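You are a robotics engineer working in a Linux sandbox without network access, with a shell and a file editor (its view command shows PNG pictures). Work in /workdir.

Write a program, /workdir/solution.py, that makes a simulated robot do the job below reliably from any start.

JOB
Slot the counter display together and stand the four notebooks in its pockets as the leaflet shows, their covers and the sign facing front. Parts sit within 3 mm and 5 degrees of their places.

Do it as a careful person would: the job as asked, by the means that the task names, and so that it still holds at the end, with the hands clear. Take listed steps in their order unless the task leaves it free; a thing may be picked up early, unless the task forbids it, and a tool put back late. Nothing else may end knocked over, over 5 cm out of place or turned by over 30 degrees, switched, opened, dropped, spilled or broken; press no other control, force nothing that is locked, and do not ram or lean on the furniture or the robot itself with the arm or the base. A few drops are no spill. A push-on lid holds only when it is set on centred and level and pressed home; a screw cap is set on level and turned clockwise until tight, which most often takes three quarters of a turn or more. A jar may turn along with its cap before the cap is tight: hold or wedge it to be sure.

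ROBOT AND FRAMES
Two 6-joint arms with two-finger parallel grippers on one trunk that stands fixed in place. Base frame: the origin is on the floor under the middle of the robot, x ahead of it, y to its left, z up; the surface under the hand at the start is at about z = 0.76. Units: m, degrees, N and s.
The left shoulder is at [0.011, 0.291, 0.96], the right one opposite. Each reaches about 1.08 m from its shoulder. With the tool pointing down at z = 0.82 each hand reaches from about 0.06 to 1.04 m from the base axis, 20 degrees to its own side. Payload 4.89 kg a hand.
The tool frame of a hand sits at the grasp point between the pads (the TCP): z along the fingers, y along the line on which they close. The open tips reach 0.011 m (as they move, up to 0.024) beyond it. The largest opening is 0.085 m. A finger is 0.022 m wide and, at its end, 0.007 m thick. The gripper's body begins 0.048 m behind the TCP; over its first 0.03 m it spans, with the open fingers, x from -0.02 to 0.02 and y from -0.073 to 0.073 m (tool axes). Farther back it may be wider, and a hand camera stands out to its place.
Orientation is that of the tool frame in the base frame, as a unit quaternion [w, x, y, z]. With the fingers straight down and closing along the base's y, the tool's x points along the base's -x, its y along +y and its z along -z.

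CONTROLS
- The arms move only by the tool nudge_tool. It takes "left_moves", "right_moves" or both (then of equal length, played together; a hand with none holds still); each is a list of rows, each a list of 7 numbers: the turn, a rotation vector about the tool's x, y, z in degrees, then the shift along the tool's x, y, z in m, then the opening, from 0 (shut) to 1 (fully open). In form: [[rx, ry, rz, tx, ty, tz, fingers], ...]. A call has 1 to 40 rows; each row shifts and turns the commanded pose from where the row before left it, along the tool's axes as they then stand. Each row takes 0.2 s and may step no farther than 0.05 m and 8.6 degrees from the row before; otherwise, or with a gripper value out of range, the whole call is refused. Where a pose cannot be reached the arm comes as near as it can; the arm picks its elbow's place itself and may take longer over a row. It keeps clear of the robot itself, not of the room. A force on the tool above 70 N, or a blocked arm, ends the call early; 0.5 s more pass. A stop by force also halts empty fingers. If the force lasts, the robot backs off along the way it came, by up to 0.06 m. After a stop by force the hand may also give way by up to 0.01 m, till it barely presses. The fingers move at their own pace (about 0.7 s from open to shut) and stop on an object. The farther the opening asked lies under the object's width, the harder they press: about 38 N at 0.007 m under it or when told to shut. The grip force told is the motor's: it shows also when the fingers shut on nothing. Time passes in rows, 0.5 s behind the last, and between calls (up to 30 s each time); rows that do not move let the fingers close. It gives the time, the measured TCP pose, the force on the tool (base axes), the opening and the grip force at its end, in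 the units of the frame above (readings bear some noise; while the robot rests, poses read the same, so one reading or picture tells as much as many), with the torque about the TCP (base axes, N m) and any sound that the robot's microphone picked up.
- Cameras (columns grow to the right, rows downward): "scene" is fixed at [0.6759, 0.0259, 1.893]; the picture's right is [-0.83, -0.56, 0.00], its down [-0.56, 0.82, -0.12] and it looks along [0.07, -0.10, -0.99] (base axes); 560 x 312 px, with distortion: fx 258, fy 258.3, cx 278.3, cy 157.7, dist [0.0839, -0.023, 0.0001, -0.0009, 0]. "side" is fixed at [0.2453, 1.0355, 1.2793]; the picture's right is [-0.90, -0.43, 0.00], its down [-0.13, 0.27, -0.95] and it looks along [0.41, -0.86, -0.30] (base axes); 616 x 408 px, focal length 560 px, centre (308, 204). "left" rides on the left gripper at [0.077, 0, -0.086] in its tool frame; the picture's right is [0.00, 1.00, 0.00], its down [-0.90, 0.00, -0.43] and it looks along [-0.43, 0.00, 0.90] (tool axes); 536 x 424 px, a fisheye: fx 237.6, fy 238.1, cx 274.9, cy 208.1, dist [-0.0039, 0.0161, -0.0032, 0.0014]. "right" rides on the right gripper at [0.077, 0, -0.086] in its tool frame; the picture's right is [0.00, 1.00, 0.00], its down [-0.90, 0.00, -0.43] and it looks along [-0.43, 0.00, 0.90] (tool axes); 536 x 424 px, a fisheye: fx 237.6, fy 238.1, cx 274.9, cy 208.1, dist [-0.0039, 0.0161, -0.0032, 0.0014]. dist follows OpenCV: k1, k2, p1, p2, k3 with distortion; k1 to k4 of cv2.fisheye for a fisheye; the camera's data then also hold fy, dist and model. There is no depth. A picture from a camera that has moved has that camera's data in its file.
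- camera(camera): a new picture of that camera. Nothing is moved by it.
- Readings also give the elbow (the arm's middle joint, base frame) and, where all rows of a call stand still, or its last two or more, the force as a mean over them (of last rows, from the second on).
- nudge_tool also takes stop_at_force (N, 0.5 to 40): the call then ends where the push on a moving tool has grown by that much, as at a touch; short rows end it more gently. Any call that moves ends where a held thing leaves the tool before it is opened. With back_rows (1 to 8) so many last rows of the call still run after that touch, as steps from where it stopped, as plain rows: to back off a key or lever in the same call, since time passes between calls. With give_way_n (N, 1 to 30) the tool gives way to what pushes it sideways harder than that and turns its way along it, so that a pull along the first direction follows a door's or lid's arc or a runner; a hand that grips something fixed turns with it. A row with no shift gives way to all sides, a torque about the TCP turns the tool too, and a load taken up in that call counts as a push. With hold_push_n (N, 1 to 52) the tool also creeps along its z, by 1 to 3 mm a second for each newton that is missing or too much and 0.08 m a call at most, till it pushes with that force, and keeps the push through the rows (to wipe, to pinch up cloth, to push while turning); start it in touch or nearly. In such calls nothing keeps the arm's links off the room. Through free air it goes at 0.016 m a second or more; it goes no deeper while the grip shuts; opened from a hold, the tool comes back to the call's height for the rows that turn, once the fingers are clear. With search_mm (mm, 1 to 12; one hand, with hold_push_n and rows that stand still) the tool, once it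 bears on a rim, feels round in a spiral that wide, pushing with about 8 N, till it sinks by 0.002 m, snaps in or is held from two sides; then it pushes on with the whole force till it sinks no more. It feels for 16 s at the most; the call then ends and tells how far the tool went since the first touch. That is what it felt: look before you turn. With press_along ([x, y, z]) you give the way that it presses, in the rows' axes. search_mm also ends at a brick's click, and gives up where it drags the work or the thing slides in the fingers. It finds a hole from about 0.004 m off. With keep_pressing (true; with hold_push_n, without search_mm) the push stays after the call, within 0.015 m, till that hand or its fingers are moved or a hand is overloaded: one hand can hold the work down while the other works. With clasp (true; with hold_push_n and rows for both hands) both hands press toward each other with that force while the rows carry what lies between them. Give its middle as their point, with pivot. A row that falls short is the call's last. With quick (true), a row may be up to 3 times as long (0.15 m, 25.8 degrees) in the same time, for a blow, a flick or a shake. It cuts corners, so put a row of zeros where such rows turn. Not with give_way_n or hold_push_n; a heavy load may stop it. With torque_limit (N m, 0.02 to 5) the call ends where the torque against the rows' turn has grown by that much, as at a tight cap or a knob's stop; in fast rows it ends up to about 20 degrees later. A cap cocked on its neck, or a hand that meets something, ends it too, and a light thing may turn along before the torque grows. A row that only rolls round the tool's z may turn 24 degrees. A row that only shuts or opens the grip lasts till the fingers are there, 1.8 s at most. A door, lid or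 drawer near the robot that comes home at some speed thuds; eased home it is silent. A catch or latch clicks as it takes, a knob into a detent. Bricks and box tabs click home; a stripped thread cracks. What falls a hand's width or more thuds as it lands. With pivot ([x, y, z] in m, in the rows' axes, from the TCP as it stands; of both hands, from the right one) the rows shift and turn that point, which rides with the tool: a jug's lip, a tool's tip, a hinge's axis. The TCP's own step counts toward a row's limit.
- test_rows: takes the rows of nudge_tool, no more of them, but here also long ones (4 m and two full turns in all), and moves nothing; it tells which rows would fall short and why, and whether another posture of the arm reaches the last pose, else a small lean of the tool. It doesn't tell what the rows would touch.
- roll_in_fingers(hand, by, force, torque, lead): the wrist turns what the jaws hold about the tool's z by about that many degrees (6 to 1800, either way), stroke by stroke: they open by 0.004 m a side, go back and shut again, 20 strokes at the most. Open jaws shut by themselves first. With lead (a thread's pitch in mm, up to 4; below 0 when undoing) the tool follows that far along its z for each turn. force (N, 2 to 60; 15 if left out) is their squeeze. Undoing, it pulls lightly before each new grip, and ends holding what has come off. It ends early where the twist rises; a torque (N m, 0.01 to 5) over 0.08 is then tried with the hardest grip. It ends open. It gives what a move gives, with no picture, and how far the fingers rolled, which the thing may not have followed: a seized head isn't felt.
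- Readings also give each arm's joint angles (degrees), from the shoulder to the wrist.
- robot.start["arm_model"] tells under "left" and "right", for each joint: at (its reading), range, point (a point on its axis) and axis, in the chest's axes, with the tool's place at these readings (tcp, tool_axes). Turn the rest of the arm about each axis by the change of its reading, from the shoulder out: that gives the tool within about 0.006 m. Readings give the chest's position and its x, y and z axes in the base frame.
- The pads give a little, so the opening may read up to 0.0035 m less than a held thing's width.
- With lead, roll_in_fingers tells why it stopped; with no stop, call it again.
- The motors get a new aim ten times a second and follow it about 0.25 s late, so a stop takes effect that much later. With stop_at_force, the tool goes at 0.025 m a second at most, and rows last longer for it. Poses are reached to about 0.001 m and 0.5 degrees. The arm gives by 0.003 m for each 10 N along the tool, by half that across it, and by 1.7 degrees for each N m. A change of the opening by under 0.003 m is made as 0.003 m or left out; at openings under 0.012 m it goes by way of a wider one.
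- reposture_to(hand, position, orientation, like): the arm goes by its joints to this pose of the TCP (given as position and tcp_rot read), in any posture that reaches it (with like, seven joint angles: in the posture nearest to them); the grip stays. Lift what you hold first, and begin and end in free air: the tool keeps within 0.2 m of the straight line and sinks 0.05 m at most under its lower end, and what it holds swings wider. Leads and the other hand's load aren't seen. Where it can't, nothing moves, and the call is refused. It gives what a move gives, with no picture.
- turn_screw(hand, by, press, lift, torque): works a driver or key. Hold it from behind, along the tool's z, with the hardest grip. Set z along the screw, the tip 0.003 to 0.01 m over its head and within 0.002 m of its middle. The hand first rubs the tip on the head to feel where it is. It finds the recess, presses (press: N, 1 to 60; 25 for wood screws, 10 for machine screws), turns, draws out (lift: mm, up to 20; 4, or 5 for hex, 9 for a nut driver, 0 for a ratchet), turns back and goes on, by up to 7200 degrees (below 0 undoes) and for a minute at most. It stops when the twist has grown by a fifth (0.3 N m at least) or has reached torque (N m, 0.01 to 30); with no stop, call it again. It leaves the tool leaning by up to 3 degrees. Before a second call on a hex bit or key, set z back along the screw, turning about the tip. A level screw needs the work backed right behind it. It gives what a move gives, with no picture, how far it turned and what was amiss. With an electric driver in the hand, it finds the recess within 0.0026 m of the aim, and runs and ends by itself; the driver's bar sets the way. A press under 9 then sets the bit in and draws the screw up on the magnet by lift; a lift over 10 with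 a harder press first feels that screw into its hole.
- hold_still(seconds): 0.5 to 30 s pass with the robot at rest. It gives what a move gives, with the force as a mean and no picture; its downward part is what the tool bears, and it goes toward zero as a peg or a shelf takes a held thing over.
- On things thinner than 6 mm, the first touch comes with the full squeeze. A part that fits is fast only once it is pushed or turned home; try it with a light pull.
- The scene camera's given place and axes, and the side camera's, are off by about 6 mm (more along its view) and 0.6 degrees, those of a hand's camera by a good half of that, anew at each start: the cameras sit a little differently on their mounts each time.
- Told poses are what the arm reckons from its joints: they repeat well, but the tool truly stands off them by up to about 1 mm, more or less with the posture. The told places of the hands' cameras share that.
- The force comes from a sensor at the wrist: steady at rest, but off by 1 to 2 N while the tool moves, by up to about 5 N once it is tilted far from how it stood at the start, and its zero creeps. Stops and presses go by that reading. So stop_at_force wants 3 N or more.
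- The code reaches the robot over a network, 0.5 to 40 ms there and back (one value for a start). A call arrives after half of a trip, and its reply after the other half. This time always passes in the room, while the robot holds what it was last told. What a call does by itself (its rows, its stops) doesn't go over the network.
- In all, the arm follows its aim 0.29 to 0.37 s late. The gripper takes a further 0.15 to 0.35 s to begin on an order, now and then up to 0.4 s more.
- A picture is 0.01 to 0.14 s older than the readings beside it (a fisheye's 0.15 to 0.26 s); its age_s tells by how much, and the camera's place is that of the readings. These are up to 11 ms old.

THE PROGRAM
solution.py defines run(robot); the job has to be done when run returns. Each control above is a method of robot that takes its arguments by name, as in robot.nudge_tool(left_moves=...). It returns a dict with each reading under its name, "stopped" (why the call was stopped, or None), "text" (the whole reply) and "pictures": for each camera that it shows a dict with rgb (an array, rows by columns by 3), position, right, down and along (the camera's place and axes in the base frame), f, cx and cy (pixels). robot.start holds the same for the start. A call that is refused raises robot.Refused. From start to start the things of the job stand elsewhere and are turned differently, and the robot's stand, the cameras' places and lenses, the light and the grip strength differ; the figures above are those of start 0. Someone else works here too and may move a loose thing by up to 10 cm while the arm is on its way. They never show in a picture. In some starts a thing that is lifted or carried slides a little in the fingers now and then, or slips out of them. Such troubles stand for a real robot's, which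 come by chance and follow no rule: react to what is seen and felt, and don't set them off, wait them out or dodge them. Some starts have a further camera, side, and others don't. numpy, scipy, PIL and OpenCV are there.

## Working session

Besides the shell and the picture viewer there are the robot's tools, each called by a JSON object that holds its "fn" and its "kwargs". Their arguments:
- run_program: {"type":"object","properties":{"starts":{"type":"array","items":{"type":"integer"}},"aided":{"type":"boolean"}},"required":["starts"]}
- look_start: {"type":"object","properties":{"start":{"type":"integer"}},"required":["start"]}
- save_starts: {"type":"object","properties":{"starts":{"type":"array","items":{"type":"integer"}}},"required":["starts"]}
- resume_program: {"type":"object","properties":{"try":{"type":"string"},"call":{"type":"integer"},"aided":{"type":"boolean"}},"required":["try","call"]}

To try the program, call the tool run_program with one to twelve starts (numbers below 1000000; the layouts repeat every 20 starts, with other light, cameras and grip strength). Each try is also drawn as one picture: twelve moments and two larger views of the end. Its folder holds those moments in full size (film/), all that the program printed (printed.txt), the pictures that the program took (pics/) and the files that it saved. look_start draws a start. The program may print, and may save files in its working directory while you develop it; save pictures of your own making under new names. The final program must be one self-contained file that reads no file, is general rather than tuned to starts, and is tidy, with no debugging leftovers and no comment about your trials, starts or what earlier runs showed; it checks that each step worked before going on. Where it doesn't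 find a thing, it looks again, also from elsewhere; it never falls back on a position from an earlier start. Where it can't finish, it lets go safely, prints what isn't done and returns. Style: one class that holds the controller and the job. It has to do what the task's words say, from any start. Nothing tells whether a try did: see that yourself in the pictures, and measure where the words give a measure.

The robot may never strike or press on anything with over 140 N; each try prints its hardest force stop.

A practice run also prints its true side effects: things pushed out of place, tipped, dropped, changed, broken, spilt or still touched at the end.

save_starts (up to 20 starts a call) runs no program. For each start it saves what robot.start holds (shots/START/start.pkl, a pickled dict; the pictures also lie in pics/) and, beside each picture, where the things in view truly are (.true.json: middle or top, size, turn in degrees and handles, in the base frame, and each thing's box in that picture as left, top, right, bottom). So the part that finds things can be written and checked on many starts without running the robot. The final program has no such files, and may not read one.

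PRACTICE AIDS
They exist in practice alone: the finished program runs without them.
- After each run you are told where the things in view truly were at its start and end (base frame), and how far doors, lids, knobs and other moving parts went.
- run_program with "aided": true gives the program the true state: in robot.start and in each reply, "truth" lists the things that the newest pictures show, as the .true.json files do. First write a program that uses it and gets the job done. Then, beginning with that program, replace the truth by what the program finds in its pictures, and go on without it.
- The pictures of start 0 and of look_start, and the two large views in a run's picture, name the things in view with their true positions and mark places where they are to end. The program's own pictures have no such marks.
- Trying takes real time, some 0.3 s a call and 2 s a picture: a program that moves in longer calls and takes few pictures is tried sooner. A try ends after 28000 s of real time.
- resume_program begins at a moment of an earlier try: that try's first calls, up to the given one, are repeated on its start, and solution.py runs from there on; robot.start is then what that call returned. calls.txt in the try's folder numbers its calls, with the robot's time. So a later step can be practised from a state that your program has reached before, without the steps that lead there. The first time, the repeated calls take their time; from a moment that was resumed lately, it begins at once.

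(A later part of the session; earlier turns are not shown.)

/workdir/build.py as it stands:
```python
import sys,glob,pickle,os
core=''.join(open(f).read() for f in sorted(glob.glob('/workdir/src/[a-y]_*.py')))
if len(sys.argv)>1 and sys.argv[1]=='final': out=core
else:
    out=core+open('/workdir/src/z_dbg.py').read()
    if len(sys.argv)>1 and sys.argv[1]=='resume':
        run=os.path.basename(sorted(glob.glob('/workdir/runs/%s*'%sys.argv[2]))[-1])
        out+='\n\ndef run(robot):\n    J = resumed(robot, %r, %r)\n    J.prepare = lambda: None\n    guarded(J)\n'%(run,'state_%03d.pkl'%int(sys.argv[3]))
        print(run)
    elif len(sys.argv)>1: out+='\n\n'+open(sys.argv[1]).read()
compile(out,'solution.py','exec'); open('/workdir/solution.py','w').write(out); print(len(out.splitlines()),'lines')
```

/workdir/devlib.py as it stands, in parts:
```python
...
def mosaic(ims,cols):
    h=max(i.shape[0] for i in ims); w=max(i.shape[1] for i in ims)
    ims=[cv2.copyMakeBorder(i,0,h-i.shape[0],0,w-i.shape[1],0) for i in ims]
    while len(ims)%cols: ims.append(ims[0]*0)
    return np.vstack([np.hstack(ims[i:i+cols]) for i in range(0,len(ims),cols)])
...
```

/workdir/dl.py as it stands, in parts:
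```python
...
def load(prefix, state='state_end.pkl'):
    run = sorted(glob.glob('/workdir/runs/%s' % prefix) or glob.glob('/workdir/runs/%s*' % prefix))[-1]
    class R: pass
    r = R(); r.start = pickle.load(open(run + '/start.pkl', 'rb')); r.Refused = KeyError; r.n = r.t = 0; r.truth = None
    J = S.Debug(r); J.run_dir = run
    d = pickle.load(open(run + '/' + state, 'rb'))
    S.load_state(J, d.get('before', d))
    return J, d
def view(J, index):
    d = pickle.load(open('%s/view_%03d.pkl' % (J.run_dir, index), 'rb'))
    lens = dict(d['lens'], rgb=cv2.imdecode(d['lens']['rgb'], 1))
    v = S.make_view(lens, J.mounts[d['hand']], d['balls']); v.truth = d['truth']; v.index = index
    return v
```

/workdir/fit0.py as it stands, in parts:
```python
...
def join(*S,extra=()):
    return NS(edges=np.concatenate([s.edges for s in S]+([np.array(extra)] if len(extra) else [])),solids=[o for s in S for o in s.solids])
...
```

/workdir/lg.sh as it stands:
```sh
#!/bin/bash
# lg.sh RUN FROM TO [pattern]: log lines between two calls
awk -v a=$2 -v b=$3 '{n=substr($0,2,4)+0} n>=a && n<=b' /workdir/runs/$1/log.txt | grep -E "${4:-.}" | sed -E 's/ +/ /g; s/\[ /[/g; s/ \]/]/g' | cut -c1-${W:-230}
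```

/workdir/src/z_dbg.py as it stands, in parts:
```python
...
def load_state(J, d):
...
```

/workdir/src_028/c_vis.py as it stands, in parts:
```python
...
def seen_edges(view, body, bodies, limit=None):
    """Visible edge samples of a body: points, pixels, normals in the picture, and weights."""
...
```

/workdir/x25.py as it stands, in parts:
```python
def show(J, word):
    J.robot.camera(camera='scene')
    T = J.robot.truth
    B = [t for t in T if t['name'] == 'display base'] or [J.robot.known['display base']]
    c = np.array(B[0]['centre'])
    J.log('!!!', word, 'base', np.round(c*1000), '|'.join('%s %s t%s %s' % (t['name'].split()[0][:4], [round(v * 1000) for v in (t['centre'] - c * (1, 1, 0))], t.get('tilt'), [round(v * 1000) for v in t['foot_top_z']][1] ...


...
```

```bash
cd /workdir && cat src/c_vis.py
```

```text
# ---------------------------------------------------------------- pictures

def project(lens, points):
    """Pixels of points given in the axes of a fisheye camera."""
    radius = np.hypot(points[..., 0], points[..., 1]) + 1e-12
    angle = np.arctan2(radius, points[..., 2])
    square, k = angle * angle, lens["dist"]
    scale = angle * (1 + square * (k[0] + square * (k[1] + square * (k[2] + square * k[3])))) / radius
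    return np.stack([lens["f"] * points[..., 0] * scale + lens["cx"],
                     lens["fy"] * points[..., 1] * scale + lens["cy"]], -1)


def in_picture(lens, pixels):
    rows, columns = lens["rgb"].shape[:2]
    x, y = pixels[..., 0], pixels[..., 1]
    return ((x > 4) & (x < columns - 5) & (y > 4) & (y < rows - 5)
            & (np.hypot(x - lens["cx"], y - lens["cy"]) < 1.07 * lens["f"]))


def hidden(eye, points, bodies, balls):
    """Which points the bodies or the balls hide from the eye."""
    covered = np.zeros(len(points), bool)
    for body in bodies:
        local = inverse(body.pose)
        start = carry(local, eye)
        rays = carry(local, points) - start
        rays[np.abs(rays) < 1e-9] = 1e-9
        for block in body.shape.solids:
            near, far = (block.low + CELL - start) / rays, (block.high - CELL - start) / rays
            enter = np.maximum(np.minimum(near, far).max(1), 0)
            leave = np.minimum(np.maximum(near, far).min(1), 1)
            hit = np.nonzero(enter < leave)[0]
            if block.field is not None and len(hit):
                along = enter[hit, None] + (leave - enter)[hit, None] * np.linspace(0, 1, 24)
                depth = outline_distance(block, start[0] + along * rays[hit, :1],
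                                         start[2] + along * rays[hit, 2:])
                hit = hit[(depth < -1.5 * CELL).any(1)]
            covered[hit] = True
    centres, radii = balls[:, :3] - eye, balls[:, 3]
    square = np.sum(centres ** 2, 1) - radii ** 2
    centres, square = centres[square > 0], square[square > 0]
    free = np.nonzero(~covered)[0]
    lengths = np.linalg.norm(points[free] - eye, axis=1)
    along = unit(points[free] - eye) @ centres.T
    covered[free] = ((along > np.sqrt(square)) & (along < lengths[:, None])).any(1)
    return covered


# Hue (degrees) and saturation ranges after white balance.
TINTS = {"wood": (33, 15, 0.26, 0.68), "orange": (30, 14, 0.68, 1.1), "blue": (229, 20, 0.24, 1.1),
         "green": (126, 30, 0.24, 1.1), "purple": (317, 18, 0.32, 1.1), "red": (355, 14, 0.45, 1.1),
         "white": (0, 200, -0.1, 0.23)}
BINS = 8
GAMMA = 1.3


def warmth(balanced, pale):
    """How clearly each pixel is warmer than the pale pixels far around it, from 0 to 1."""
    red, green, blue = cv2.split(cv2.GaussianBlur(balanced, (0, 0), 1.3))
    level = np.clip(128 + 1000 * (red - blue) / (green + 0.01), 0, 255)
    neutral = 255 * (np.indices(pale[::8, ::8].shape).sum(0) % 2)
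    usual = cv2.medianBlur(np.where(pale[::8, ::8], level[::8, ::8], neutral).astype(np.uint8), 27)
    return np.clip((level - cv2.resize(np.clip(usual, 90, 145), level.shape[::-1]) - 13) / 20, 0, 1)


def tint_maps(rgb):
    """How well each pixel matches each of the kit's colours."""
    smooth = cv2.GaussianBlur(rgb.astype(np.float32), (0, 0), 0.6)
    _, saturation, value = cv2.split(cv2.cvtColor(smooth, cv2.COLOR_RGB2HSV))
    pale = (saturation < 0.25) & (value < 248)
    pale &= value >= 0.7 * np.percentile(value[pale], 95)
    white = np.median(smooth[pale], 0)
    hue, saturation, value = cv2.split(cv2.cvtColor(smooth / white, cv2.COLOR_RGB2HSV))
    maps = {}
    for name, (centre, width, least, most) in TINTS.items():
        off = np.abs((hue - centre + 180) % 360 - 180)
        floor = 0.35 if least < 0 else 0.12
        terms = ((width - off) / 6, (saturation - least) / 0.08, (most - saturation) / 0.08,
                 (value - floor) / 0.1)
        maps[name] = np.prod([np.clip(0.5 + term, 0, 1) for term in terms], 0)
    maps["cream"] = maps["white"] * warmth(smooth / white, maps["white"] > 0.8)
    maps["any"] = np.full_like(value, 0.5)
    return maps


def ridge_maps(rgb):
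    """Edge strength from 0 to 1 for each direction: sharp, and widened for coarse searches."""
    smooth = cv2.GaussianBlur(rgb.astype(np.float32), (0, 0), 0.7)
    gx, gy = (cv2.Sobel(smooth, cv2.CV_32F, *order) / 8 for order in ((1, 0), (0, 1)))
    total = np.sqrt(np.sum(gx * gx + gy * gy, 2)) + 1e-6
    sharp = []
    for angle in np.arange(BINS) * np.pi / BINS:
        across = np.linalg.norm(gx * np.float32(np.cos(angle)) + gy * np.float32(np.sin(angle)), axis=2)
        sharp.append(total ** 2 / (total ** 2 + 60) * (across / total) ** 6)
    wide = [cv2.GaussianBlur(cv2.dilate(layer, np.ones((3, 3))), (0, 0), 1.5) for layer in sharp]
    return np.stack(sharp), np.stack(wide)


def camera_pose(picture):
    u, _, v = np.linalg.svd(np.array([picture[key] for key in ("right", "down", "along")]).T)
    return frame(picture["position"], u @ v)


def make_view(picture, mount, balls):
    tints = tint_maps(picture["rgb"])
    return Record(lens=picture, told=camera_pose(picture), mount=mount, slack=np.eye(4), balls=balls,
                  image=picture["rgb"].astype(np.float32), names=list(tints),
                  tints=np.stack(list(tints.values())), ridges=ridge_maps(picture["rgb"]))


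def eye_of(view):
    return view.told @ view.mount.pose @ view.slack


def family(body, bodies):
    return [body] + [other for other in bodies if other.on is body]


def relocate(body, pose, bodies):
    """Put a body, with all that stands on it, at a pose."""
    change = pose @ inverse(body.pose)
    for member in family(body, bodies):
        member.pose = change @ member.pose


def seen_edges(view, body, bodies, limit=None):
    """Visible edge samples of a body: points, pixels, normals in the picture, and weights."""
    edges = body.shape.edges
    edges = edges[::1 + len(edges) // limit] if limit else edges
    eye = eye_of(view)
    points = carry(body.pose, edges[:, 0])
    way, first, second = (edges[:, i] @ body.pose[:3, :3].T for i in (1, 2, 3))
    toward = unit(eye[:3, 3] - points)
    facing = np.stack([np.sum(first * toward, 1), np.sum(second * toward, 1)])
    outline = facing.min(0) < 0
    pixels = project(view.lens, carry(inverse(eye), points))
    along = project(view.lens, carry(inverse(eye), points + MM * way)) - pixels
    length = np.linalg.norm(along, axis=1)
    distinct = facing[1] > -0.3 if body.shape.two_tone else outline | (facing.min(0) > 0.35)
    keep = (facing.max(0) > 0) & distinct & (length > 0.2) & in_picture(view.lens, pixels)
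    keep[keep] = ~hidden(eye[:3, 3], points[keep], bodies, view.balls)
    normals = unit(along)[:, ::-1] * (1, -1)
    weights = np.where(outline | body.shape.two_tone, 1.0, 0.5) * np.minimum(length, 1.5)
    return points[keep], pixels[keep], normals[keep], weights[keep]


def vagueness(view, body, bodies):
    """How uncertain a view would leave the place of a plate's foot within its plane (mm a pixel)."""
    points, pixels, normals, weights = seen_edges(view, body, bodies)
    steps = np.diag(spread(1, 1))[[0, 2, 4]]
    changes = inverse(eye_of(view)) @ body.pose @ to_pose(steps) @ inverse(body.pose)
    slopes = np.sum((project(view.lens, carry(changes, points)) - pixels) * normals, 2)
    return np.sqrt(np.trace(inverse((slopes * weights) @ slopes.T + 0.1 * np.eye(3))))


def seen_skin(view, body, bodies, limit):
    """Visible samples of a body's faces, with their colours and how squarely they show."""
    eye = eye_of(view)
    points = carry(body.pose, body.shape.skin[:, 0])
    normals = body.shape.skin[:, 1] @ body.pose[:3, :3].T
    facing = np.sum(normals * unit(eye[:3, 3] - points), 1)
    keep = np.nonzero((facing > 0.05) & ((points[:, 2] > TABLE + 3 * MM) | (normals[:, 2] > 0.7)))[0]
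    stride = max(1.0, len(keep) / limit)
    keep = np.random.default_rng(0).permutation(keep)[:limit]
    keep = keep[~hidden(eye[:3, 3], points[keep], bodies, view.balls)]
    keep = keep[in_picture(view.lens, project(view.lens, carry(inverse(eye), points[keep])))]
    return points[keep], body.shape.colours[keep], facing[keep] * stride


def look_up(view, maps, layers, points, changes):
    """Values of the maps at points, for each change of their pose."""
    pixels = project(view.lens, carry(inverse(eye_of(view)) @ changes, points))
    column = np.clip(pixels[..., 0] + 0.5, 0, maps.shape[2] - 1).astype(int)
    row = np.clip(pixels[..., 1] + 0.5, 0, maps.shape[1] - 1).astype(int)
    return maps[layers, row, column]


def agreement(views, members, bodies, changes, coarse=False):
    """How well colours and edges match, from 0 to 1, if the members are moved by each change."""
    sums = np.zeros((2, len(changes)))
    totals = np.full((2, 1), 1e-6)
    limit = (500 if coarse else 1600) // len(members)
    for view in views:
        for body in members:
            points, colours, weights = seen_skin(view, body, bodies, limit // 2)
            layers = np.array([view.names.index(colour) for colour in colours], int)
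            sums[0] += look_up(view, view.tints, layers, points, changes) @ weights
            totals[0] += weights.sum()
            points, _, normals, weights = seen_edges(view, body, bodies, limit)
            weights = weights * (1 + len(body.shape.edges) // limit)
            layers = np.round(np.arctan2(normals[:, 1], normals[:, 0]) / np.pi * BINS).astype(int)
            sums[1] += look_up(view, view.ridges[coarse], layers % BINS, points, changes) @ weights
            totals[1] += weights.sum()
    return sums / (totals + 10)


def search(views, body, bodies, steps, pivot=np.eye(4), coarse=False):
    """Move a body by the best of the steps (about a pivot in its frame); give the score."""
    centre = body.pose @ pivot
    changes = centre @ to_pose(steps) @ inverse(centre)
    scores = agreement(views, family(body, bodies), bodies, changes, coarse).mean(0)
    relocate(body, changes[scores.argmax()] @ body.pose, bodies)
    return scores.max()


def match_edges(view, body, bodies, reach):
    """Edge samples of a body with the places where the picture shows them."""
    points, pixels, normals, weights = seen_edges(view, body, bodies)
    if not len(points):
        return points, pixels, normals, weights, 0.0
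    offsets = around(reach + 1, 0.25)
    lines = pixels[:, None] + offsets[:, None] * normals[:, None]
    profile = 0
    for aside in (-1, 0, 1):
        where = (lines + aside * normals[:, None, ::-1] * (1, -1)).astype(np.float32)
        profile = profile + cv2.remap(view.image, where[..., 0], where[..., 1], cv2.INTER_CUBIC) / 3
    profile = 255 * (np.maximum(profile, 0) / 255) ** GAMMA
    slope = np.linalg.norm(profile[:, 4:] - profile[:, :-4], axis=2)
    offsets = offsets[2:-2]
    peaks = (slope[:, 1:-1] >= slope[:, :-2]) & (slope[:, 1:-1] > slope[:, 2:])
    merit = peaks * np.sqrt(slope[:, 1:-1]) * np.exp(-(offsets[1:-1] / reach) ** 2)
    best, rows = merit.argmax(1) + 1, np.arange(len(points))
    before, peak, after = (slope[rows, best + k] for k in (-1, 0, 1))
    found = offsets[best] + 0.125 * (before - after) / np.minimum(before - 2 * peak + after, -1e-6)
    strength = (merit.max(1) > 0) * peak ** 2 / (peak ** 2 + 100)
    return points, pixels + found[:, None] * normals, normals, weights * strength, weights.sum()


def refine(views, measured, bodies, free, reaches=(3, 2, 1.5, 1.5)):
    """Fit poses to the edges of the measured bodies.

    free lists (thing, spread, expected pose): a thing is a body (its pose is relative to what
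    it stands on), a view (its camera's slack) or a camera mount. Each measured body is given
    its support, the share of its visible edges that the pictures bear out."""
    column = {id(thing): 6 * i for i, (thing, _, _) in enumerate(free)}
    size = 6 * len(free)

    def rigid(gradient, points, pose):
        local, gradient = carry(inverse(pose), points), gradient @ pose[:3, :3]
        return np.hstack([gradient, np.cross(local, gradient)])

    def present(thing):
        if hasattr(thing, "slack"):
            return thing.slack
        return thing.pose if thing.on is None else inverse(thing.on.pose) @ thing.pose

    for reach in reaches:
        matches = []
        for view in views:
            for body in measured:
                points, *rest = match_edges(view, body, bodies, reach)
                matches.append((view, body, carry(inverse(body.pose), points), *rest))
        for _ in range(3):
            normal, pull = np.zeros((size, size)), np.zeros(size)
            tally = {id(body): np.zeros(2) for body in measured}
            for view, body, local, found, normals, weights, total in matches:
                eye, points = eye_of(view), carry(body.pose, local)
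                probes = carry(inverse(eye), points + 1e-5 * np.eye(4, 3, -1)[:, None])
                misses = np.sum((project(view.lens, probes) - found) * normals, 2)
                miss, gradient = misses[0], (misses[1:] - misses[0]).T / 1e-5
                jacobian = np.zeros((len(points), size))
                for thing, sign in ((body, 1), (body.on, 1), (view, -1), (view.mount, -1)):
                    if id(thing) in column:
                        at = column[id(thing)]
                        jacobian[:, at:at + 6] = sign * rigid(gradient, points,
                                                              thing.pose if sign > 0 else eye)
                trust = weights / (1 + (miss / (0.3 * reach)) ** 2)
                normal += jacobian.T @ (jacobian * trust[:, None])
                pull -= jacobian.T @ (miss * trust)
                tally[id(body)] += weights @ (np.abs(miss) < 0.8), total
            for thing, sigma, expected in free:
                at = slice(column[id(thing)], column[id(thing)] + 6)
                normal[at, at] += np.diag(1 / sigma ** 2)
                pull[at] -= to_step(inverse(expected) @ present(thing)) / sigma ** 2
            for (thing, _, _), step in zip(free, np.linalg.solve(normal, pull).reshape(-1, 6)):
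                if hasattr(thing, "slack"):
                    thing.slack = thing.slack @ to_pose(step)
                else:
                    relocate(thing, thing.pose @ to_pose(step), bodies)
    for body in measured:
        body.support = tally[id(body)][0] / (tally[id(body)][1] + 10)


FLAT_PLAY = spread((5, 1e-3, 5), (1e-3, 5, 1e-3))
FREE_PLAY = spread((5, 3, 5), (3, 5, 3))


def slides(aside, down, step, angle, angle_step):
    """Steps (mm, degrees) by which a held plate may have slid and turned in its plane."""
    return lattice(around(aside, step) * MM, [0], np.arange(-down, aside + 1, step) * MM,
                   [0], around(angle, angle_step) * DEG, [0])


SLIDES = ([], [slides(8, 40, 2, 6, 2), slides(3, 3, 1, 2, 0.5)],
          [slides(16, 40, 4, 28, 2), slides(4, 4, 1, 2, 0.5)],
          [slides(12, 36, 6, 120, 3), slides(6, 6, 1.5, 3, 0.5)])


def jitter(chance, play, count):
    """Random steps, each along some of the six freedoms."""
    return chance.normal(0, play, (count, 6)) * (chance.random((count, 6)) < 0.6)


def evidence(views, colour, bodies, points):
    """How the views speak for (up to 1) or against a stray thing of a colour at each point.

    The colour tells little where a known body that has it as well lies behind the point."""
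    alike = [Record(pose=body.pose, shape=Record(solids=[block])) for body in bodies
             for block in body.shape.solids if block.colour in (colour, "cream")]
    total, count = np.zeros(len(points)), np.zeros(len(points))
    for view in views:
        eye = eye_of(view)
        layer = view.names.index("cream" if colour == "white" else colour)
        tint = look_up(view, view.tints, layer, points, STILL)[0]
        seen = in_picture(view.lens, project(view.lens, carry(inverse(eye), points)))
        seen[seen] = ~hidden(eye[:3, 3], points[seen], bodies, view.balls)
        tinted = seen & (tint > 0.2)
        backed = np.zeros(len(points))
        for aside in np.r_[np.eye(2), -np.eye(2)] @ eye[:3, :2].T * 3 * MM:
            backed[tinted] += hidden(eye[:3, 3], 4 * (points[tinted] + aside) - 3 * eye[:3, 3], alike, NOWHERE)
        total += seen * (np.where(backed > 0, 0.15, 1) * tint - (1 - tint))
        count += seen
    inside = np.min([body_clearance(np.insert(points, 3, 0, 1)[:, None], body) for body in bodies], 0) < -MM
    return np.where(inside, -1, total / np.maximum(count, 2.5))


def likely_poses(views, part, bodies, spot):
    """Distinct poses near a spot on the table in which a part fills what shows in its colour.

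    Gives the pose and its play, for poses flat on the table and for others."""
    step, size = 7 * MM, np.array([87, 87, 42])
    corner = spot + (-0.3, -0.3, part.thickness / 2 - step)
    cells = lattice(*map(np.arange, size))
    inner = np.all((cells > 0) & (cells < size - 1), 1)
    points = corner + step * cells
    volume = np.full(len(cells), -1.0)
    volume[inner] = evidence(views, part.colour, bodies, points[inner])
    chance = np.random.default_rng(0)
    middle = part.middle[:3, 3]
    plate = chance.permutation(part.shape.skin[part.shape.skin[:, 1, 1] > 0.5, 0])[:120] * (1, 0, 1) - middle

    def rate(poses):
        index = np.clip(np.rint((carry(poses, plate) - corner) / step), 0, size - 1).astype(int)
        return volume.reshape(size)[tuple(np.moveaxis(index, -1, 0))].mean(1)

    for play, number, count in ((FLAT_PLAY, 2000, 4), (FREE_PLAY, 6000, 8)):
        flat = play is FLAT_PLAY
        odds = (np.maximum(volume, 0) ** 2 + 1e-12) * ((cells[:, 2] == 1) | (not flat))
        yaws, spins, slopes, faces = chance.uniform(-1, 1, (4, number))
        slopes = np.where(faces > 0, 1, -1) * (np.pi / 2 if flat else np.arcsin(np.abs(slopes) ** 0.5))
        turns = Rotation.from_euler("ZXY", np.c_[np.pi * yaws, slopes, np.pi * spins]).as_rotvec()
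        poses = to_pose(np.c_[points[chance.choice(len(points), number, p=odds / odds.sum())], turns])
        scores = rate(poses)
        for scale in np.geomspace(6, 0.5, 80):
            trials = poses @ to_pose(jitter(chance, scale * play, len(poses)))
            ratings = rate(trials)
            poses = np.where((ratings > scores)[:, None, None], trials, poses)
            best = np.argsort(-np.maximum(ratings, scores))[:int(0.97 * len(poses))]
            poses, scores = poses[best], np.maximum(ratings, scores)[best]
        while len(poses) and count:
            yield poses[0] @ frame(-middle), play
            distinct = np.linalg.norm(carry(poses, plate) - carry(poses[0], plate), axis=2).max(1) > 0.025
            poses, scores, count = poses[distinct], scores[distinct], count - 1


def print_match(views, part, bodies):
    """How much more than a plain face the printed patches of a part differ from its colour."""
    total = 0.0
    for view in views:
        eye = eye_of(view)
        for patch in part.shape.prints:
            points = carry(part.pose, patch)
            facing = np.sign(patch[0, 1]) * unit(eye[:3, 3] - points) @ part.pose[:3, 1]
            seen = (facing > 0.2) & in_picture(view.lens, project(view.lens, carry(inverse(eye), points)))
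            seen &= ~hidden(eye[:3, 3], points, bodies, view.balls)
            tint = look_up(view, view.tints, view.names.index(part.colour), points, STILL)[0]
            total += np.mean(seen * facing * (0.85 - tint))
    return total / len(views)
```

```bash
cd /workdir && sed -n 268,290p src/e_job.py; sed -n 150,253p src/b_robot.py; cat dl.py t_hunt.py
```

```text
    def press(self, tools, push):
        """Aim off the tool poses by a push; give how far over its pose each hand comes to bear."""
        goals = {hand: frame(push) @ tool for hand, tool in tools.items()}
        if not self.lines(goals, 0.003, stop_at_force=40):
            self.aim.update(goals)
        return np.array([(inverse(tools[hand]) @ self.tool(hand))[2, 3] / tools[hand][2, 2]
                         for hand in HANDS if hand in tools])

    def bear_down(self, tools):
        """Press ever harder till the hands are at their poses; tell whether they bear about there.

        Leaning cheeks wedge a panel with one end high; a push toward that end sets them upright."""
        aside = 0.0
        for depth in (0.009, 0.012, 0.015, 0.019):
            heights = self.press(tools, aside * self.base.pose[:3, 1] - depth * UP)
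            if heights.max() < MM:
                break
            aside = np.clip(aside + heights[0] - heights[-1], -3 * MM, 3 * MM)
        return heights.min() > -5 * MM and heights.mean() < 2.5 * MM

    def press_home(self, part, first="left"):
        """Press a part straight down, a panel at both ends at once; tell whether it stands on the base."""
        rise, before, over, tools = max(0.0, self.height(part, part.seat)) + 0.018, {}, {}, {}
    beyond = np.maximum(body.shape.low - local, local - body.shape.high)
    near = np.maximum(np.maximum(beyond[..., 0], beyond[..., 1]), beyond[..., 2]) - balls[..., 3] < far
    room = np.full(near.shape, far)
    if near.any():
        distances = [solid_distance(block, local[near]) for block in body.shape.solids]
        room[near] = np.minimum(far, np.min(distances, 0) - balls[near][:, 3])
    return room.min(-1)


def crossing(plate, bodies):
    """The area of a plate's middle plane that lies inside the bodies."""
    face = plate.shape.skin[plate.shape.skin[:, 1, 1] > 0.5, 0]
    face = (face + np.random.default_rng(0).uniform(-SKIN / 2, SKIN / 2, face.shape)) * (1, 0, 1)
    points = np.insert(carry(plate.pose, face), 3, 0, 1)[:, None]
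    return SKIN ** 2 * sum(np.sum(body_clearance(points, body) < -MM) for body in bodies)


def ball_clearance(balls, others, far=0.06):
    """The least distance to other balls, up to far, from a set of balls or from each of a stack."""
    def near(first, second):
        low, high = (second[:, :3] - second[:, 3:]).min(0), (second[:, :3] + second[:, 3:]).max(0)
        return np.maximum(low - first[..., :3], first[..., :3] - high).max(-1) - first[..., 3] < far

    room = np.full(balls.shape[:-1], far)
    others = others[near(others, balls.reshape(-1, 4))]
    close = near(balls, others) if len(others) else False
    if np.any(close):
        distances = (cdist(balls[close][:, :3], others[:, :3]) - others[:, 3]).min(1)
        room[close] = np.minimum(far, distances - balls[close][:, 3])
    return room.min(-1)


def find_way(start, goal, samples, free_between):
    """Corners of a free way between two sets of joint angles, grown from both ends; or None."""
    trees = [[start]], [[goal]]
    for sample in samples:
        chains = [min(tree, key=lambda chain: np.linalg.norm((chain[-1] - sample) * LEVERS))
                  for tree in trees]
        linked = [free_between(chain[-1], sample) for chain in chains]
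        if all(linked):
            way = chains[0] + [sample] + chains[1][::-1]
            for i in 2 * list(range(len(way) - 2, 0, -1)):
                if i < len(way) - 1 and free_between(way[i - 1], way[i + 1]):
                    del way[i]
            return way
        for tree, chain, link in zip(trees, chains, linked):
            if link:
                tree.append(chain + [sample])
    return None


def face_grasps(shape):
    """Tool poses, in a plate's frame, that pinch its faces; those on the middle of its top cost least."""
    block = shape.solids[0]
    size = block.high - block.low
    step = 6 * MM if size[0] < 0.1 else 10 * MM
    spots = lattice(around(block.high[0] + step, step), block.high[2] + 8 * MM
                    - np.arange(0, size[2] + 16 * MM, 4 * MM))
    pad = np.insert(lattice(middles(-0.011, 0.011, 4 * MM), middles(-0.0135, 0.024, 4 * MM)), 1, 0, 1)
    palm = np.array([(x, 0, -0.056) for x in around(0.04, 0.01)]
                    + [(x, 0, -0.068) for x in around(0.036, 0.012) + 0.084])
    poses, costs = [], []
    for lean, flip in lattice(np.arange(-180, 180, 15), (0, 180)):
        tools = np.tile(turn("y", lean) @ DOWN @ turn("z", flip), (len(spots), 1, 1))
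        tools[:, [0, 2], 3] = spots
        share = np.mean(solid_distance(block, carry(tools, pad)) < 0, 1)
        free = solid_distance(block, carry(tools, palm)).min(1) > 5 * MM
        entry = solid_distance(block, carry(tools, np.array([[0, 0, -0.012]])))[:, 0] > -8 * MM
        cost = 3 * np.maximum(0, 0.65 - share) + 0.5 * (abs(lean) * DEG + np.abs(spots[:, 0]) / block.high[0])
        keep = free & entry & (share > 0.33)
        poses.append(tools[keep])
        costs.append(cost[keep])
    return Record(poses=np.concatenate(poses), costs=np.concatenate(costs), width=size[1],
                  opening=size[1] + FINGER_ROOM, sink=0.0)


def edge_grasps(shape):
    """Tool poses that bring the open finger tips to a face of a plate, beside two opposite edges.

    From there they sink past the edges. Only a cheek's tab and a low enough panel fit between them."""
    if shape.high[0] < 0.046 + CELL:
        width, across, spots = 0.05, 0, [(0, 0, z * MM) for z in (4, 1)]
    else:
        width, across = shape.high[2], 90
        spots = [(x * MM, 0, width / 2) for x in (-80, -60, -40, 40, 60, 80) if width < FULL_GAP - 4 * MM]
    opening = min(FULL_GAP, width + FINGER_ROOM)
    options = lattice(range(len(spots)), (-90, 90), (-90, 90), around(30, 10))
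    poses = [frame(spots[int(spot)]) @ turn("y", across) @ turn("x", face) @ turn("z", flip)
             @ shift(z=-shape.high[1] - 0.011 * abs(np.sin(lean * DEG))) @ turn("y", lean)
             @ shift(z=-finger_tip(opening))
             for spot, face, flip, lean in options]
    return Record(poses=np.reshape(poses, (-1, 4, 4)), costs=np.abs(options[:, 3]) / 30, width=width,
                  opening=opening, sink=8 * MM)


def tip_pose(lean, yaw, toward):
    """A shut hand that leans away from a thing which lies along x, before (1) or behind (-1) it.

    The tip's corner nearest to the thing is at the origin; with the thing before it, the hand is
    raised till its lowest corner is level with the origin."""
    tool = turn("y", -toward * lean) @ turn("z", yaw) @ DOWN
    corners = carry(tool, TIP_CORNERS)
    x, _, z = corners[np.argmax(toward * corners[:, 0])]
    return shift(-x, 0, -(corners[:, 2].min() if toward > 0 else z)) @ tool
import sys, pickle, glob, numpy as np, cv2, importlib.util
spec = importlib.util.spec_from_file_location('sol', '/workdir/solution.py'); S = importlib.util.module_from_spec(spec); spec.loader.exec_module(S)
def load(prefix, state='state_end.pkl'):
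    run = sorted(glob.glob('/workdir/runs/%s' % prefix) or glob.glob('/workdir/runs/%s*' % prefix))[-1]
    class R: pass
    r = R(); r.start = pickle.load(open(run + '/start.pkl', 'rb')); r.Refused = KeyError; r.n = r.t = 0; r.truth = None
    J = S.Debug(r); J.run_dir = run
    d = pickle.load(open(run + '/' + state, 'rb'))
    S.load_state(J, d.get('before', d))
    return J, d
def view(J, index):
    d = pickle.load(open('%s/view_%03d.pkl' % (J.run_dir, index), 'rb'))
    lens = dict(d['lens'], rgb=cv2.imdecode(d['lens']['rgb'], 1))
    v = S.make_view(lens, J.mounts[d['hand']], d['balls']); v.truth = d['truth']; v.index = index
    return v
from dl import *
import os,time
exec(open('devlib.py').read().split('def mosaic')[1].join(['def mosaic','']))
ims=[];faces=[]
for f in sorted(sum([glob.glob('runs/%s*/case_*_trace.pkl'%a) if ':' not in a else glob.glob('runs/%s*/case_%03d_trace.pkl'%(a.split(':')[0],int(a.split(':')[1]))) for a in sys.argv[1:]],[])):
    run,c=f.split('/')[1:]
    J,d=load(run,c); part=[p for p in J.parts if p.name==d['body']][0]
    J.bodies=[b for b in J.bodies if b is not part]
    if not any(b is J.leaflet for b in J.bodies):
        W=[view(J,i) for i in range(1,15)]; J.bodies.append(J.leaflet); S.DisplayBuilder.find(J,W[:2]+W[3:5]+W[9:11],J.leaflet,S.carry(J.base.pose,(0.2,0,0))); S.DisplayBuilder.locate(J,W[2:],J.leaflet)
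        d['before']=S.dump_state(J); pickle.dump(d,open(f,'wb'))
    V=[view(J,i) for i in d['views']]; t=time.time()
    ok=S.DisplayBuilder.hunt(J,V,part,np.r_[d['spot'][:2],J.table]); t=time.time()-t
    J.robot.truth=sum([v.truth or [] for v in V],[])
    print(run,c[5:8],part.name,ok,S.agreement(V,[part],J.bodies,S.STILL)[:,0],'sup %.2f'%part.support,'print %.2f'%S.print_match(V,part,J.bodies),'lik %.2f'%J.likelihood(V,part),'normal',part.pose[:3,1],J.versus(part),'%.0fs'%t,flush=True)
    for v in V[:4]:
        im=v.lens['rgb'][...,::-1].copy(); px=S.seen_edges(v,part,J.bodies)[1]
        c=S.project(v.lens,S.carry(S.inverse(S.eye_of(v))@part.pose,(part.shape.low+part.shape.high)/2))
        M=np.array([[1.5,0,135-1.5*c[0]],[0,1.5,135-1.5*c[1]]]); im=cv2.warpAffine(im,M,(270,270))
        for u in px@M[:,:2].T+M[:,2]: cv2.circle(im,tuple(np.round(u).astype(int)),0,(0,0,255) if part.colour!='red' else (255,255,0))
        u=S.project(v.lens,S.carry(S.inverse(S.eye_of(v))@part.pose,(part.shape.low[0],0,0)))@M[:,:2].T+M[:,2]; cv2.circle(im,tuple(np.round(u).astype(int)),4,(255,0,255))
        ims.append(im)
    if part.shape.prints:
        v=V[0]; side=np.sign((S.eye_of(v)[:3,3]-part.pose[:3,3])@part.pose[:3,1]); k=part.shape.high[2]/500
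        xs=np.arange(-200,200)*k; zs=np.arange(520,-20,-1)*k
        P=np.stack(np.broadcast_arrays(xs[None],side*part.shape.high[1],zs[:,None]),-1)
        uv=S.project(v.lens,S.carry(S.inverse(S.eye_of(v))@part.pose,P)).astype(np.float32)
        im=cv2.remap(v.lens['rgb'][...,::-1].copy(),uv[...,0],uv[...,1],cv2.INTER_CUBIC)
        for p in part.shape.prints:
            if p[0,1]*side>0: cv2.rectangle(im,(int(200+p[0,0]/k),int(520-p[0,2]/k)),(int(200+p[-1,0]/k),int(520-p[-1,2]/k)),(0,255,255))
        faces.append(im)
cv2.imwrite('v/show.png',mosaic(ims,8))
if faces: cv2.imwrite('v/faces.png',mosaic(faces,5))
```

```bash
cd /workdir && ls runs | tail -30 && cat x25.py && W=200 ./lg.sh 030_start41 0 2000 '!!!|===|arc|touch_down|take|draw_out|MOVED' | head -120
```

```text
018_start4
019_start4
020_start17
020_start18
020_start19
020_start4
020_start6
020_start7
021_start14
021_start9
022_start9
023_start9
024_start1
024_start11
024_start13
024_start19
024_start3
025_start9
026_start9
027_start9
028_start21
028_start23
028_start24
028_start37
029_start37
030_start40
030_start41
030_start42
030_start43
031_start41
def show(J, word):
    J.robot.camera(camera='scene')
    T = J.robot.truth
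    B = [t for t in T if t['name'] == 'display base'] or [J.robot.known['display base']]
    c = np.array(B[0]['centre'])
    J.log('!!!', word, 'base', np.round(c*1000), '|'.join('%s %s t%s %s' % (t['name'].split()[0][:4], [round(v * 1000) for v in (t['centre'] - c * (1, 1, 0))], t.get('tilt'), [round(v * 1000) for v in t['foot_top_z']][1]) for t in T if ('cheek' in t['name'] or 'panel' in t['name']) and 'holder' not in t['name'] and np.linalg.norm(t['centre'] - c) < 0.15))


def run(robot):
    J = resumed(robot, '028_start37', 'state_270.pkl')
    try:
        part = J.panels[2]
        part.on = J.base
        J.robot.known['display base'] = dict(name='display base', centre=[0.7, 0.12, 0.785], yaw=-90)
        show(J, 'start')
        rise, before, over, tools = 0.018, {}, {}, {}
        for hand, corner in zip(HANDS, part.seat.corners):
            before[hand], over[hand], tools[hand] = J.pressing_way(hand, part, corner, rise)
            J.set_fingers(hand, 0.0)
            J.travel(hand, before[hand])
        J.lines(over, 0.005, stop_at_force=5)
        for dl, dr, y in STEPS:
            goals = {'left': shift(0, y * MM, -dl * MM) @ tools['left'], 'right': shift(0, y * MM, -dr * MM) @ tools['right']}
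            if not J.lines(goals, 0.003, stop_at_force=40):
                J.aim.update(goals)
            J.log('!!! press', dl, dr, y, *['%s %.1f d %s F %s' % (h, (inverse(t) @ J.tool(h))[2, 3] / t[2, 2] / MM, (J.tool(h) - t)[:2, 3] / MM, J.force(h)) for h, t in tools.items()])
        J.lines(over, 0.005, 0)
        J.lines(before, 0.01)
        for hand in HANDS:
            J.park(hand)
        show(J, 'end')
    except Exception:
        J.log('!!!', traceback.format_exc())
    open('log.txt', 'w').write('\n'.join(LOG) + '\n')

STEPS = ((9, 9, 0), (9, 9, 2), (9, 9, 4), (15, 9, 4), (15, 9, 6), (12, 12, 2))
[39 90s] === MOVE left cheek to base right x 12 z -7 lean 0 flip 0 cost 0.14
[61 153s] send right 2 {'hold_push_n': 10, 'search_mm': 2.5} err [-0.42 1.26 15.8] [0.36 0.31 -0.12] F [0. 0.3 2.4] gap 3.8 stopped in row 2 (right hand): it sank and bears again, or is held from two 
[73 182s] === MOVE middle cheek to base right x 12 z -7 lean 0 flip 0 cost 0.14
[82 204s] !!! DROP middle cheek lift 0.98 [-54.41 -229.83 114.82]
[84 207s] !!! FAIL RuntimeError('the middle cheek left the fingers')
[84 207s] === MOVE middle cheek to base right x 6 z -15 lean 0 flip 0 cost 0.08
[96 239s] !!! hunt middle cheek True at [693.55 -259.51 814.87] normal [0.53 0.85 0.02] up [-0.01 -0.01 1.] sup 0.67 vs truth [0.55 0.49 -1.13] yaw 0.2 tilt 1 case 21
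[117 308s] send right 2 {'hold_push_n': 10, 'search_mm': 2.5} err [0.08 2.36 16.] [1.2 0.03 -0.05] F [0.8 0.5 2.] gap 3.8 stopped in row 2 (right hand): it sank and bears again, or is held from two si
[129 337s] === MOVE right cheek to base right x 6 z -15 lean 0 flip 0 cost 0.07
[151 385s] send right 2 {'hold_push_n': 10, 'search_mm': 2.5} err [-0.33 0.8 16.] [0.11 0.35 -0.3] F [-0.1 0.8 0.6] gap 3.8 stopped in row 2 (right hand): it sank and bears again, or is held from two 
[163 414s] === MOVE low panel to base left x 20 z 0 lean 0 flip 0 cost 0.35
[177 455s] !!! DROP low panel hover 0.88 [-36.93 33.94 152.23]
[179 458s] !!! FAIL RuntimeError('the low panel left the fingers')
[179 458s] === MOVE low panel to base left x 20 z 0 lean 0 flip 0 cost 0.31
[195 502s] !!! hunt low panel True at [656.24 2.21 760.91] normal [-0. -0. 1.] up [-1. 0.03 -0.] sup 0.82 vs truth [0.24 0.21 -1.09] yaw -0.4 tilt 90 case 36
[195 502s] !!! tip_up right along [0.03 1. 0.] cost 0.97 final True
[202 551s] touch_down right [0.56 0.03 0.86] [0.4 0.5 -0.1]
[207 581s] touch_down left [0.18 0.07 1.14] [0.4 0.1 0.3]
[209 586s] arc left [0.3 5.9 0.3] 
[209 586s] arc right [0.1 -4. -0.6] 
[210 588s] arc left [0.6 7.7 1.2] 
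[210 588s] arc right [0.2 -6.9 -0.1] 
[211 591s] arc left [0.6 12.8 4.] 
[211 591s] arc right [-0.1 -11.7 0.1] 
[212 593s] arc left [0.8 9.2 4.8] 
[212 593s] arc right [-0.5 -8.5 0.3] 
[213 596s] arc left [0.5 14.7 11.1] 
[213 596s] arc right [0.9 -10.6 -3.2] 
[214 598s] arc left [0.6 9.1 9.] 
[214 598s] arc right [0.3 -7.9 -2.9] 
[215 601s] arc left [0.7 8.3 11.5] 
[215 601s] arc right [0.2 -10.1 -2.9] 
[216 604s] arc left [0.8 0.5 0.] 
[216 604s] arc right [0. 0.8 -0.2] 
[216 604s] !!! FAIL RuntimeError('the low panel does not swing up')
[216 604s] === MOVE low panel to base None x 0 z -55 lean 180 flip 0 cost inf
[229 642s] !!! hunt low panel True at [658.46 9.64 760.92] normal [-0. 0. 1.] up [-1. 0.03 -0.] sup 0.83 vs truth [0.46 0.64 -1.08] yaw 0.1 tilt 90 case 40
[229 642s] !!! slide right [658.46 9.64 787.14] [0. 0. -1.] [-144.89 -38.82 0.] 0.004
[235 693s] touch_down right [0.04 0.56 0.76] [0.3 0.1 0.]
[250 735s] !!! hunt low panel False at [586.02 -9.77 760.92] normal [-0. 0. 1.] up [-1. 0.03 -0.] sup 0.38 vs truth [71.02 16.23 -1.08] yaw 0.1 tilt 90 case 43
[260 775s] !!! hunt low panel True at [681.67 296.51 818.44] normal [0.99 -0.04 -0.16] up [0.16 -0.01 0.99] sup 0.52 vs truth [166.67 322.51 56.44] yaw -0.4 tilt 90 case 44
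[261 792s] take right faces F [0.3 0.2 0.3] [-0.2 0.4 -0.3]
[270 839s] draw_out True dF [-0.2 0.1 -1.6]
[270 839s] !!! hand_over from right
[277 855s] take left faces F [1.5 1. -0.1] [-0.8 0. -0.6]
[313 946s] !!! FAIL RuntimeError('the low panel does not sit right')
[313 946s] === MOVE low panel to base left x 20 z 0 lean 0 flip 0 cost 0.31
[326 984s] !!! hunt low panel True at [717.95 -30.55 845.49] normal [1. 0. -0.1] up [0.1 -0.05 0.99] sup 0.68 vs truth [202.95 -4.55 83.49] yaw 1.8 tilt 90 case 54
[328 1008s] take right faces F [0.5 0. -0.1] [0.2 -0.4 -1.]
[335 1041s] ### MOVED display base [0.749, -0.03, 0.786] -90.0 -> [0.742, -0.029, 0.785] -90.0
[338 1048s] draw_out False dF [-0.6 -0.3 -0.5]
[352 1086s] !!! FAIL RuntimeError('the low panel does not sit right')
[352 1086s] === MOVE low panel to base left x 20 z 0 lean 0 flip 0 cost 0.31
[369 1131s] !!! hunt low panel True at [717.66 -31.57 830.03] normal [0.95 -0.02 -0.3] up [0.3 -0.02 0.95] sup 0.58 vs truth [202.66 -5.57 68.03] yaw 0.5 tilt 90 case 59
[370 1152s] take right faces F [0.7 0.1 0.1] [-0.4 0.7 -0.3]
[378 1186s] !!! FAIL RuntimeError('the fingers missed the low panel')
[378 1186s] === MOVE low panel to base right x 60 z 0 lean 0 flip 1 cost 0.49
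[390 1218s] !!! hunt low panel True at [713.62 -32.23 843.17] normal [0.96 -0.01 -0.28] up [0.28 -0.01 0.96] sup 0.69 vs truth [198.62 -6.23 81.17] yaw 1.5 tilt 90 case 64
[391 1240s] take right faces F [0.5 0.7 0.] [0.3 0.1 -0.6]
[400 1276s] ### MOVED display base [0.745, -0.032, 0.785] -91.0 -> [0.732, -0.034, 0.787] -91.0
[401 1282s] ### MOVED display base [0.732, -0.034, 0.787] -91.0 -> [0.743, -0.026, 0.842] -81.0
[401 1282s] draw_out True dF [0.7 0.1 -5.4]
[402 1284s] ### MOVED display base [0.743, -0.026, 0.842] -81.0 -> [0.761, -0.024, 0.8] -82.0
[411 1308s] !!! FAIL RuntimeError('the base is not to be found')
[411 1308s] !!! LOST low panel RuntimeError('the base is not to be found')
[424 1345s] ### MOVED display base [0.761, -0.025, 0.799] -82.0 -> [0.761, -0.026, 0.785] -82.0
```

```bash
cd /workdir && python3 build.py && cat > t_show.py <<'EOF'
from dl import *
exec(open('devlib.py').read().split('def mosaic')[1].join(['def mosaic','']))
run,c=sys.argv[1].split(':')
f=glob.glob('runs/%s*/case_%03d_*.pkl'%(run,int(c)))[0]
J,d=load(f.split('/')[1],f.split('/')[2]); S.load_state(J,d['after'])
ims=[]
for i in d['views']:
    v=view(J,i); im=v.lens['rgb'][...,::-1].copy()
    if len(sys.argv)>2:
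        for b in J.bodies:
            if sys.argv[2] in b.name:
                for u in S.seen_edges(v,b,J.bodies)[1]: cv2.circle(im,tuple(np.round(u).astype(int)),0,(0,0,255))
    ims.append(im)
cv2.imwrite('v/show.png',mosaic(ims,2))
EOF
python3 t_show.py 030_start41:43
```

```text
2535 lines
```

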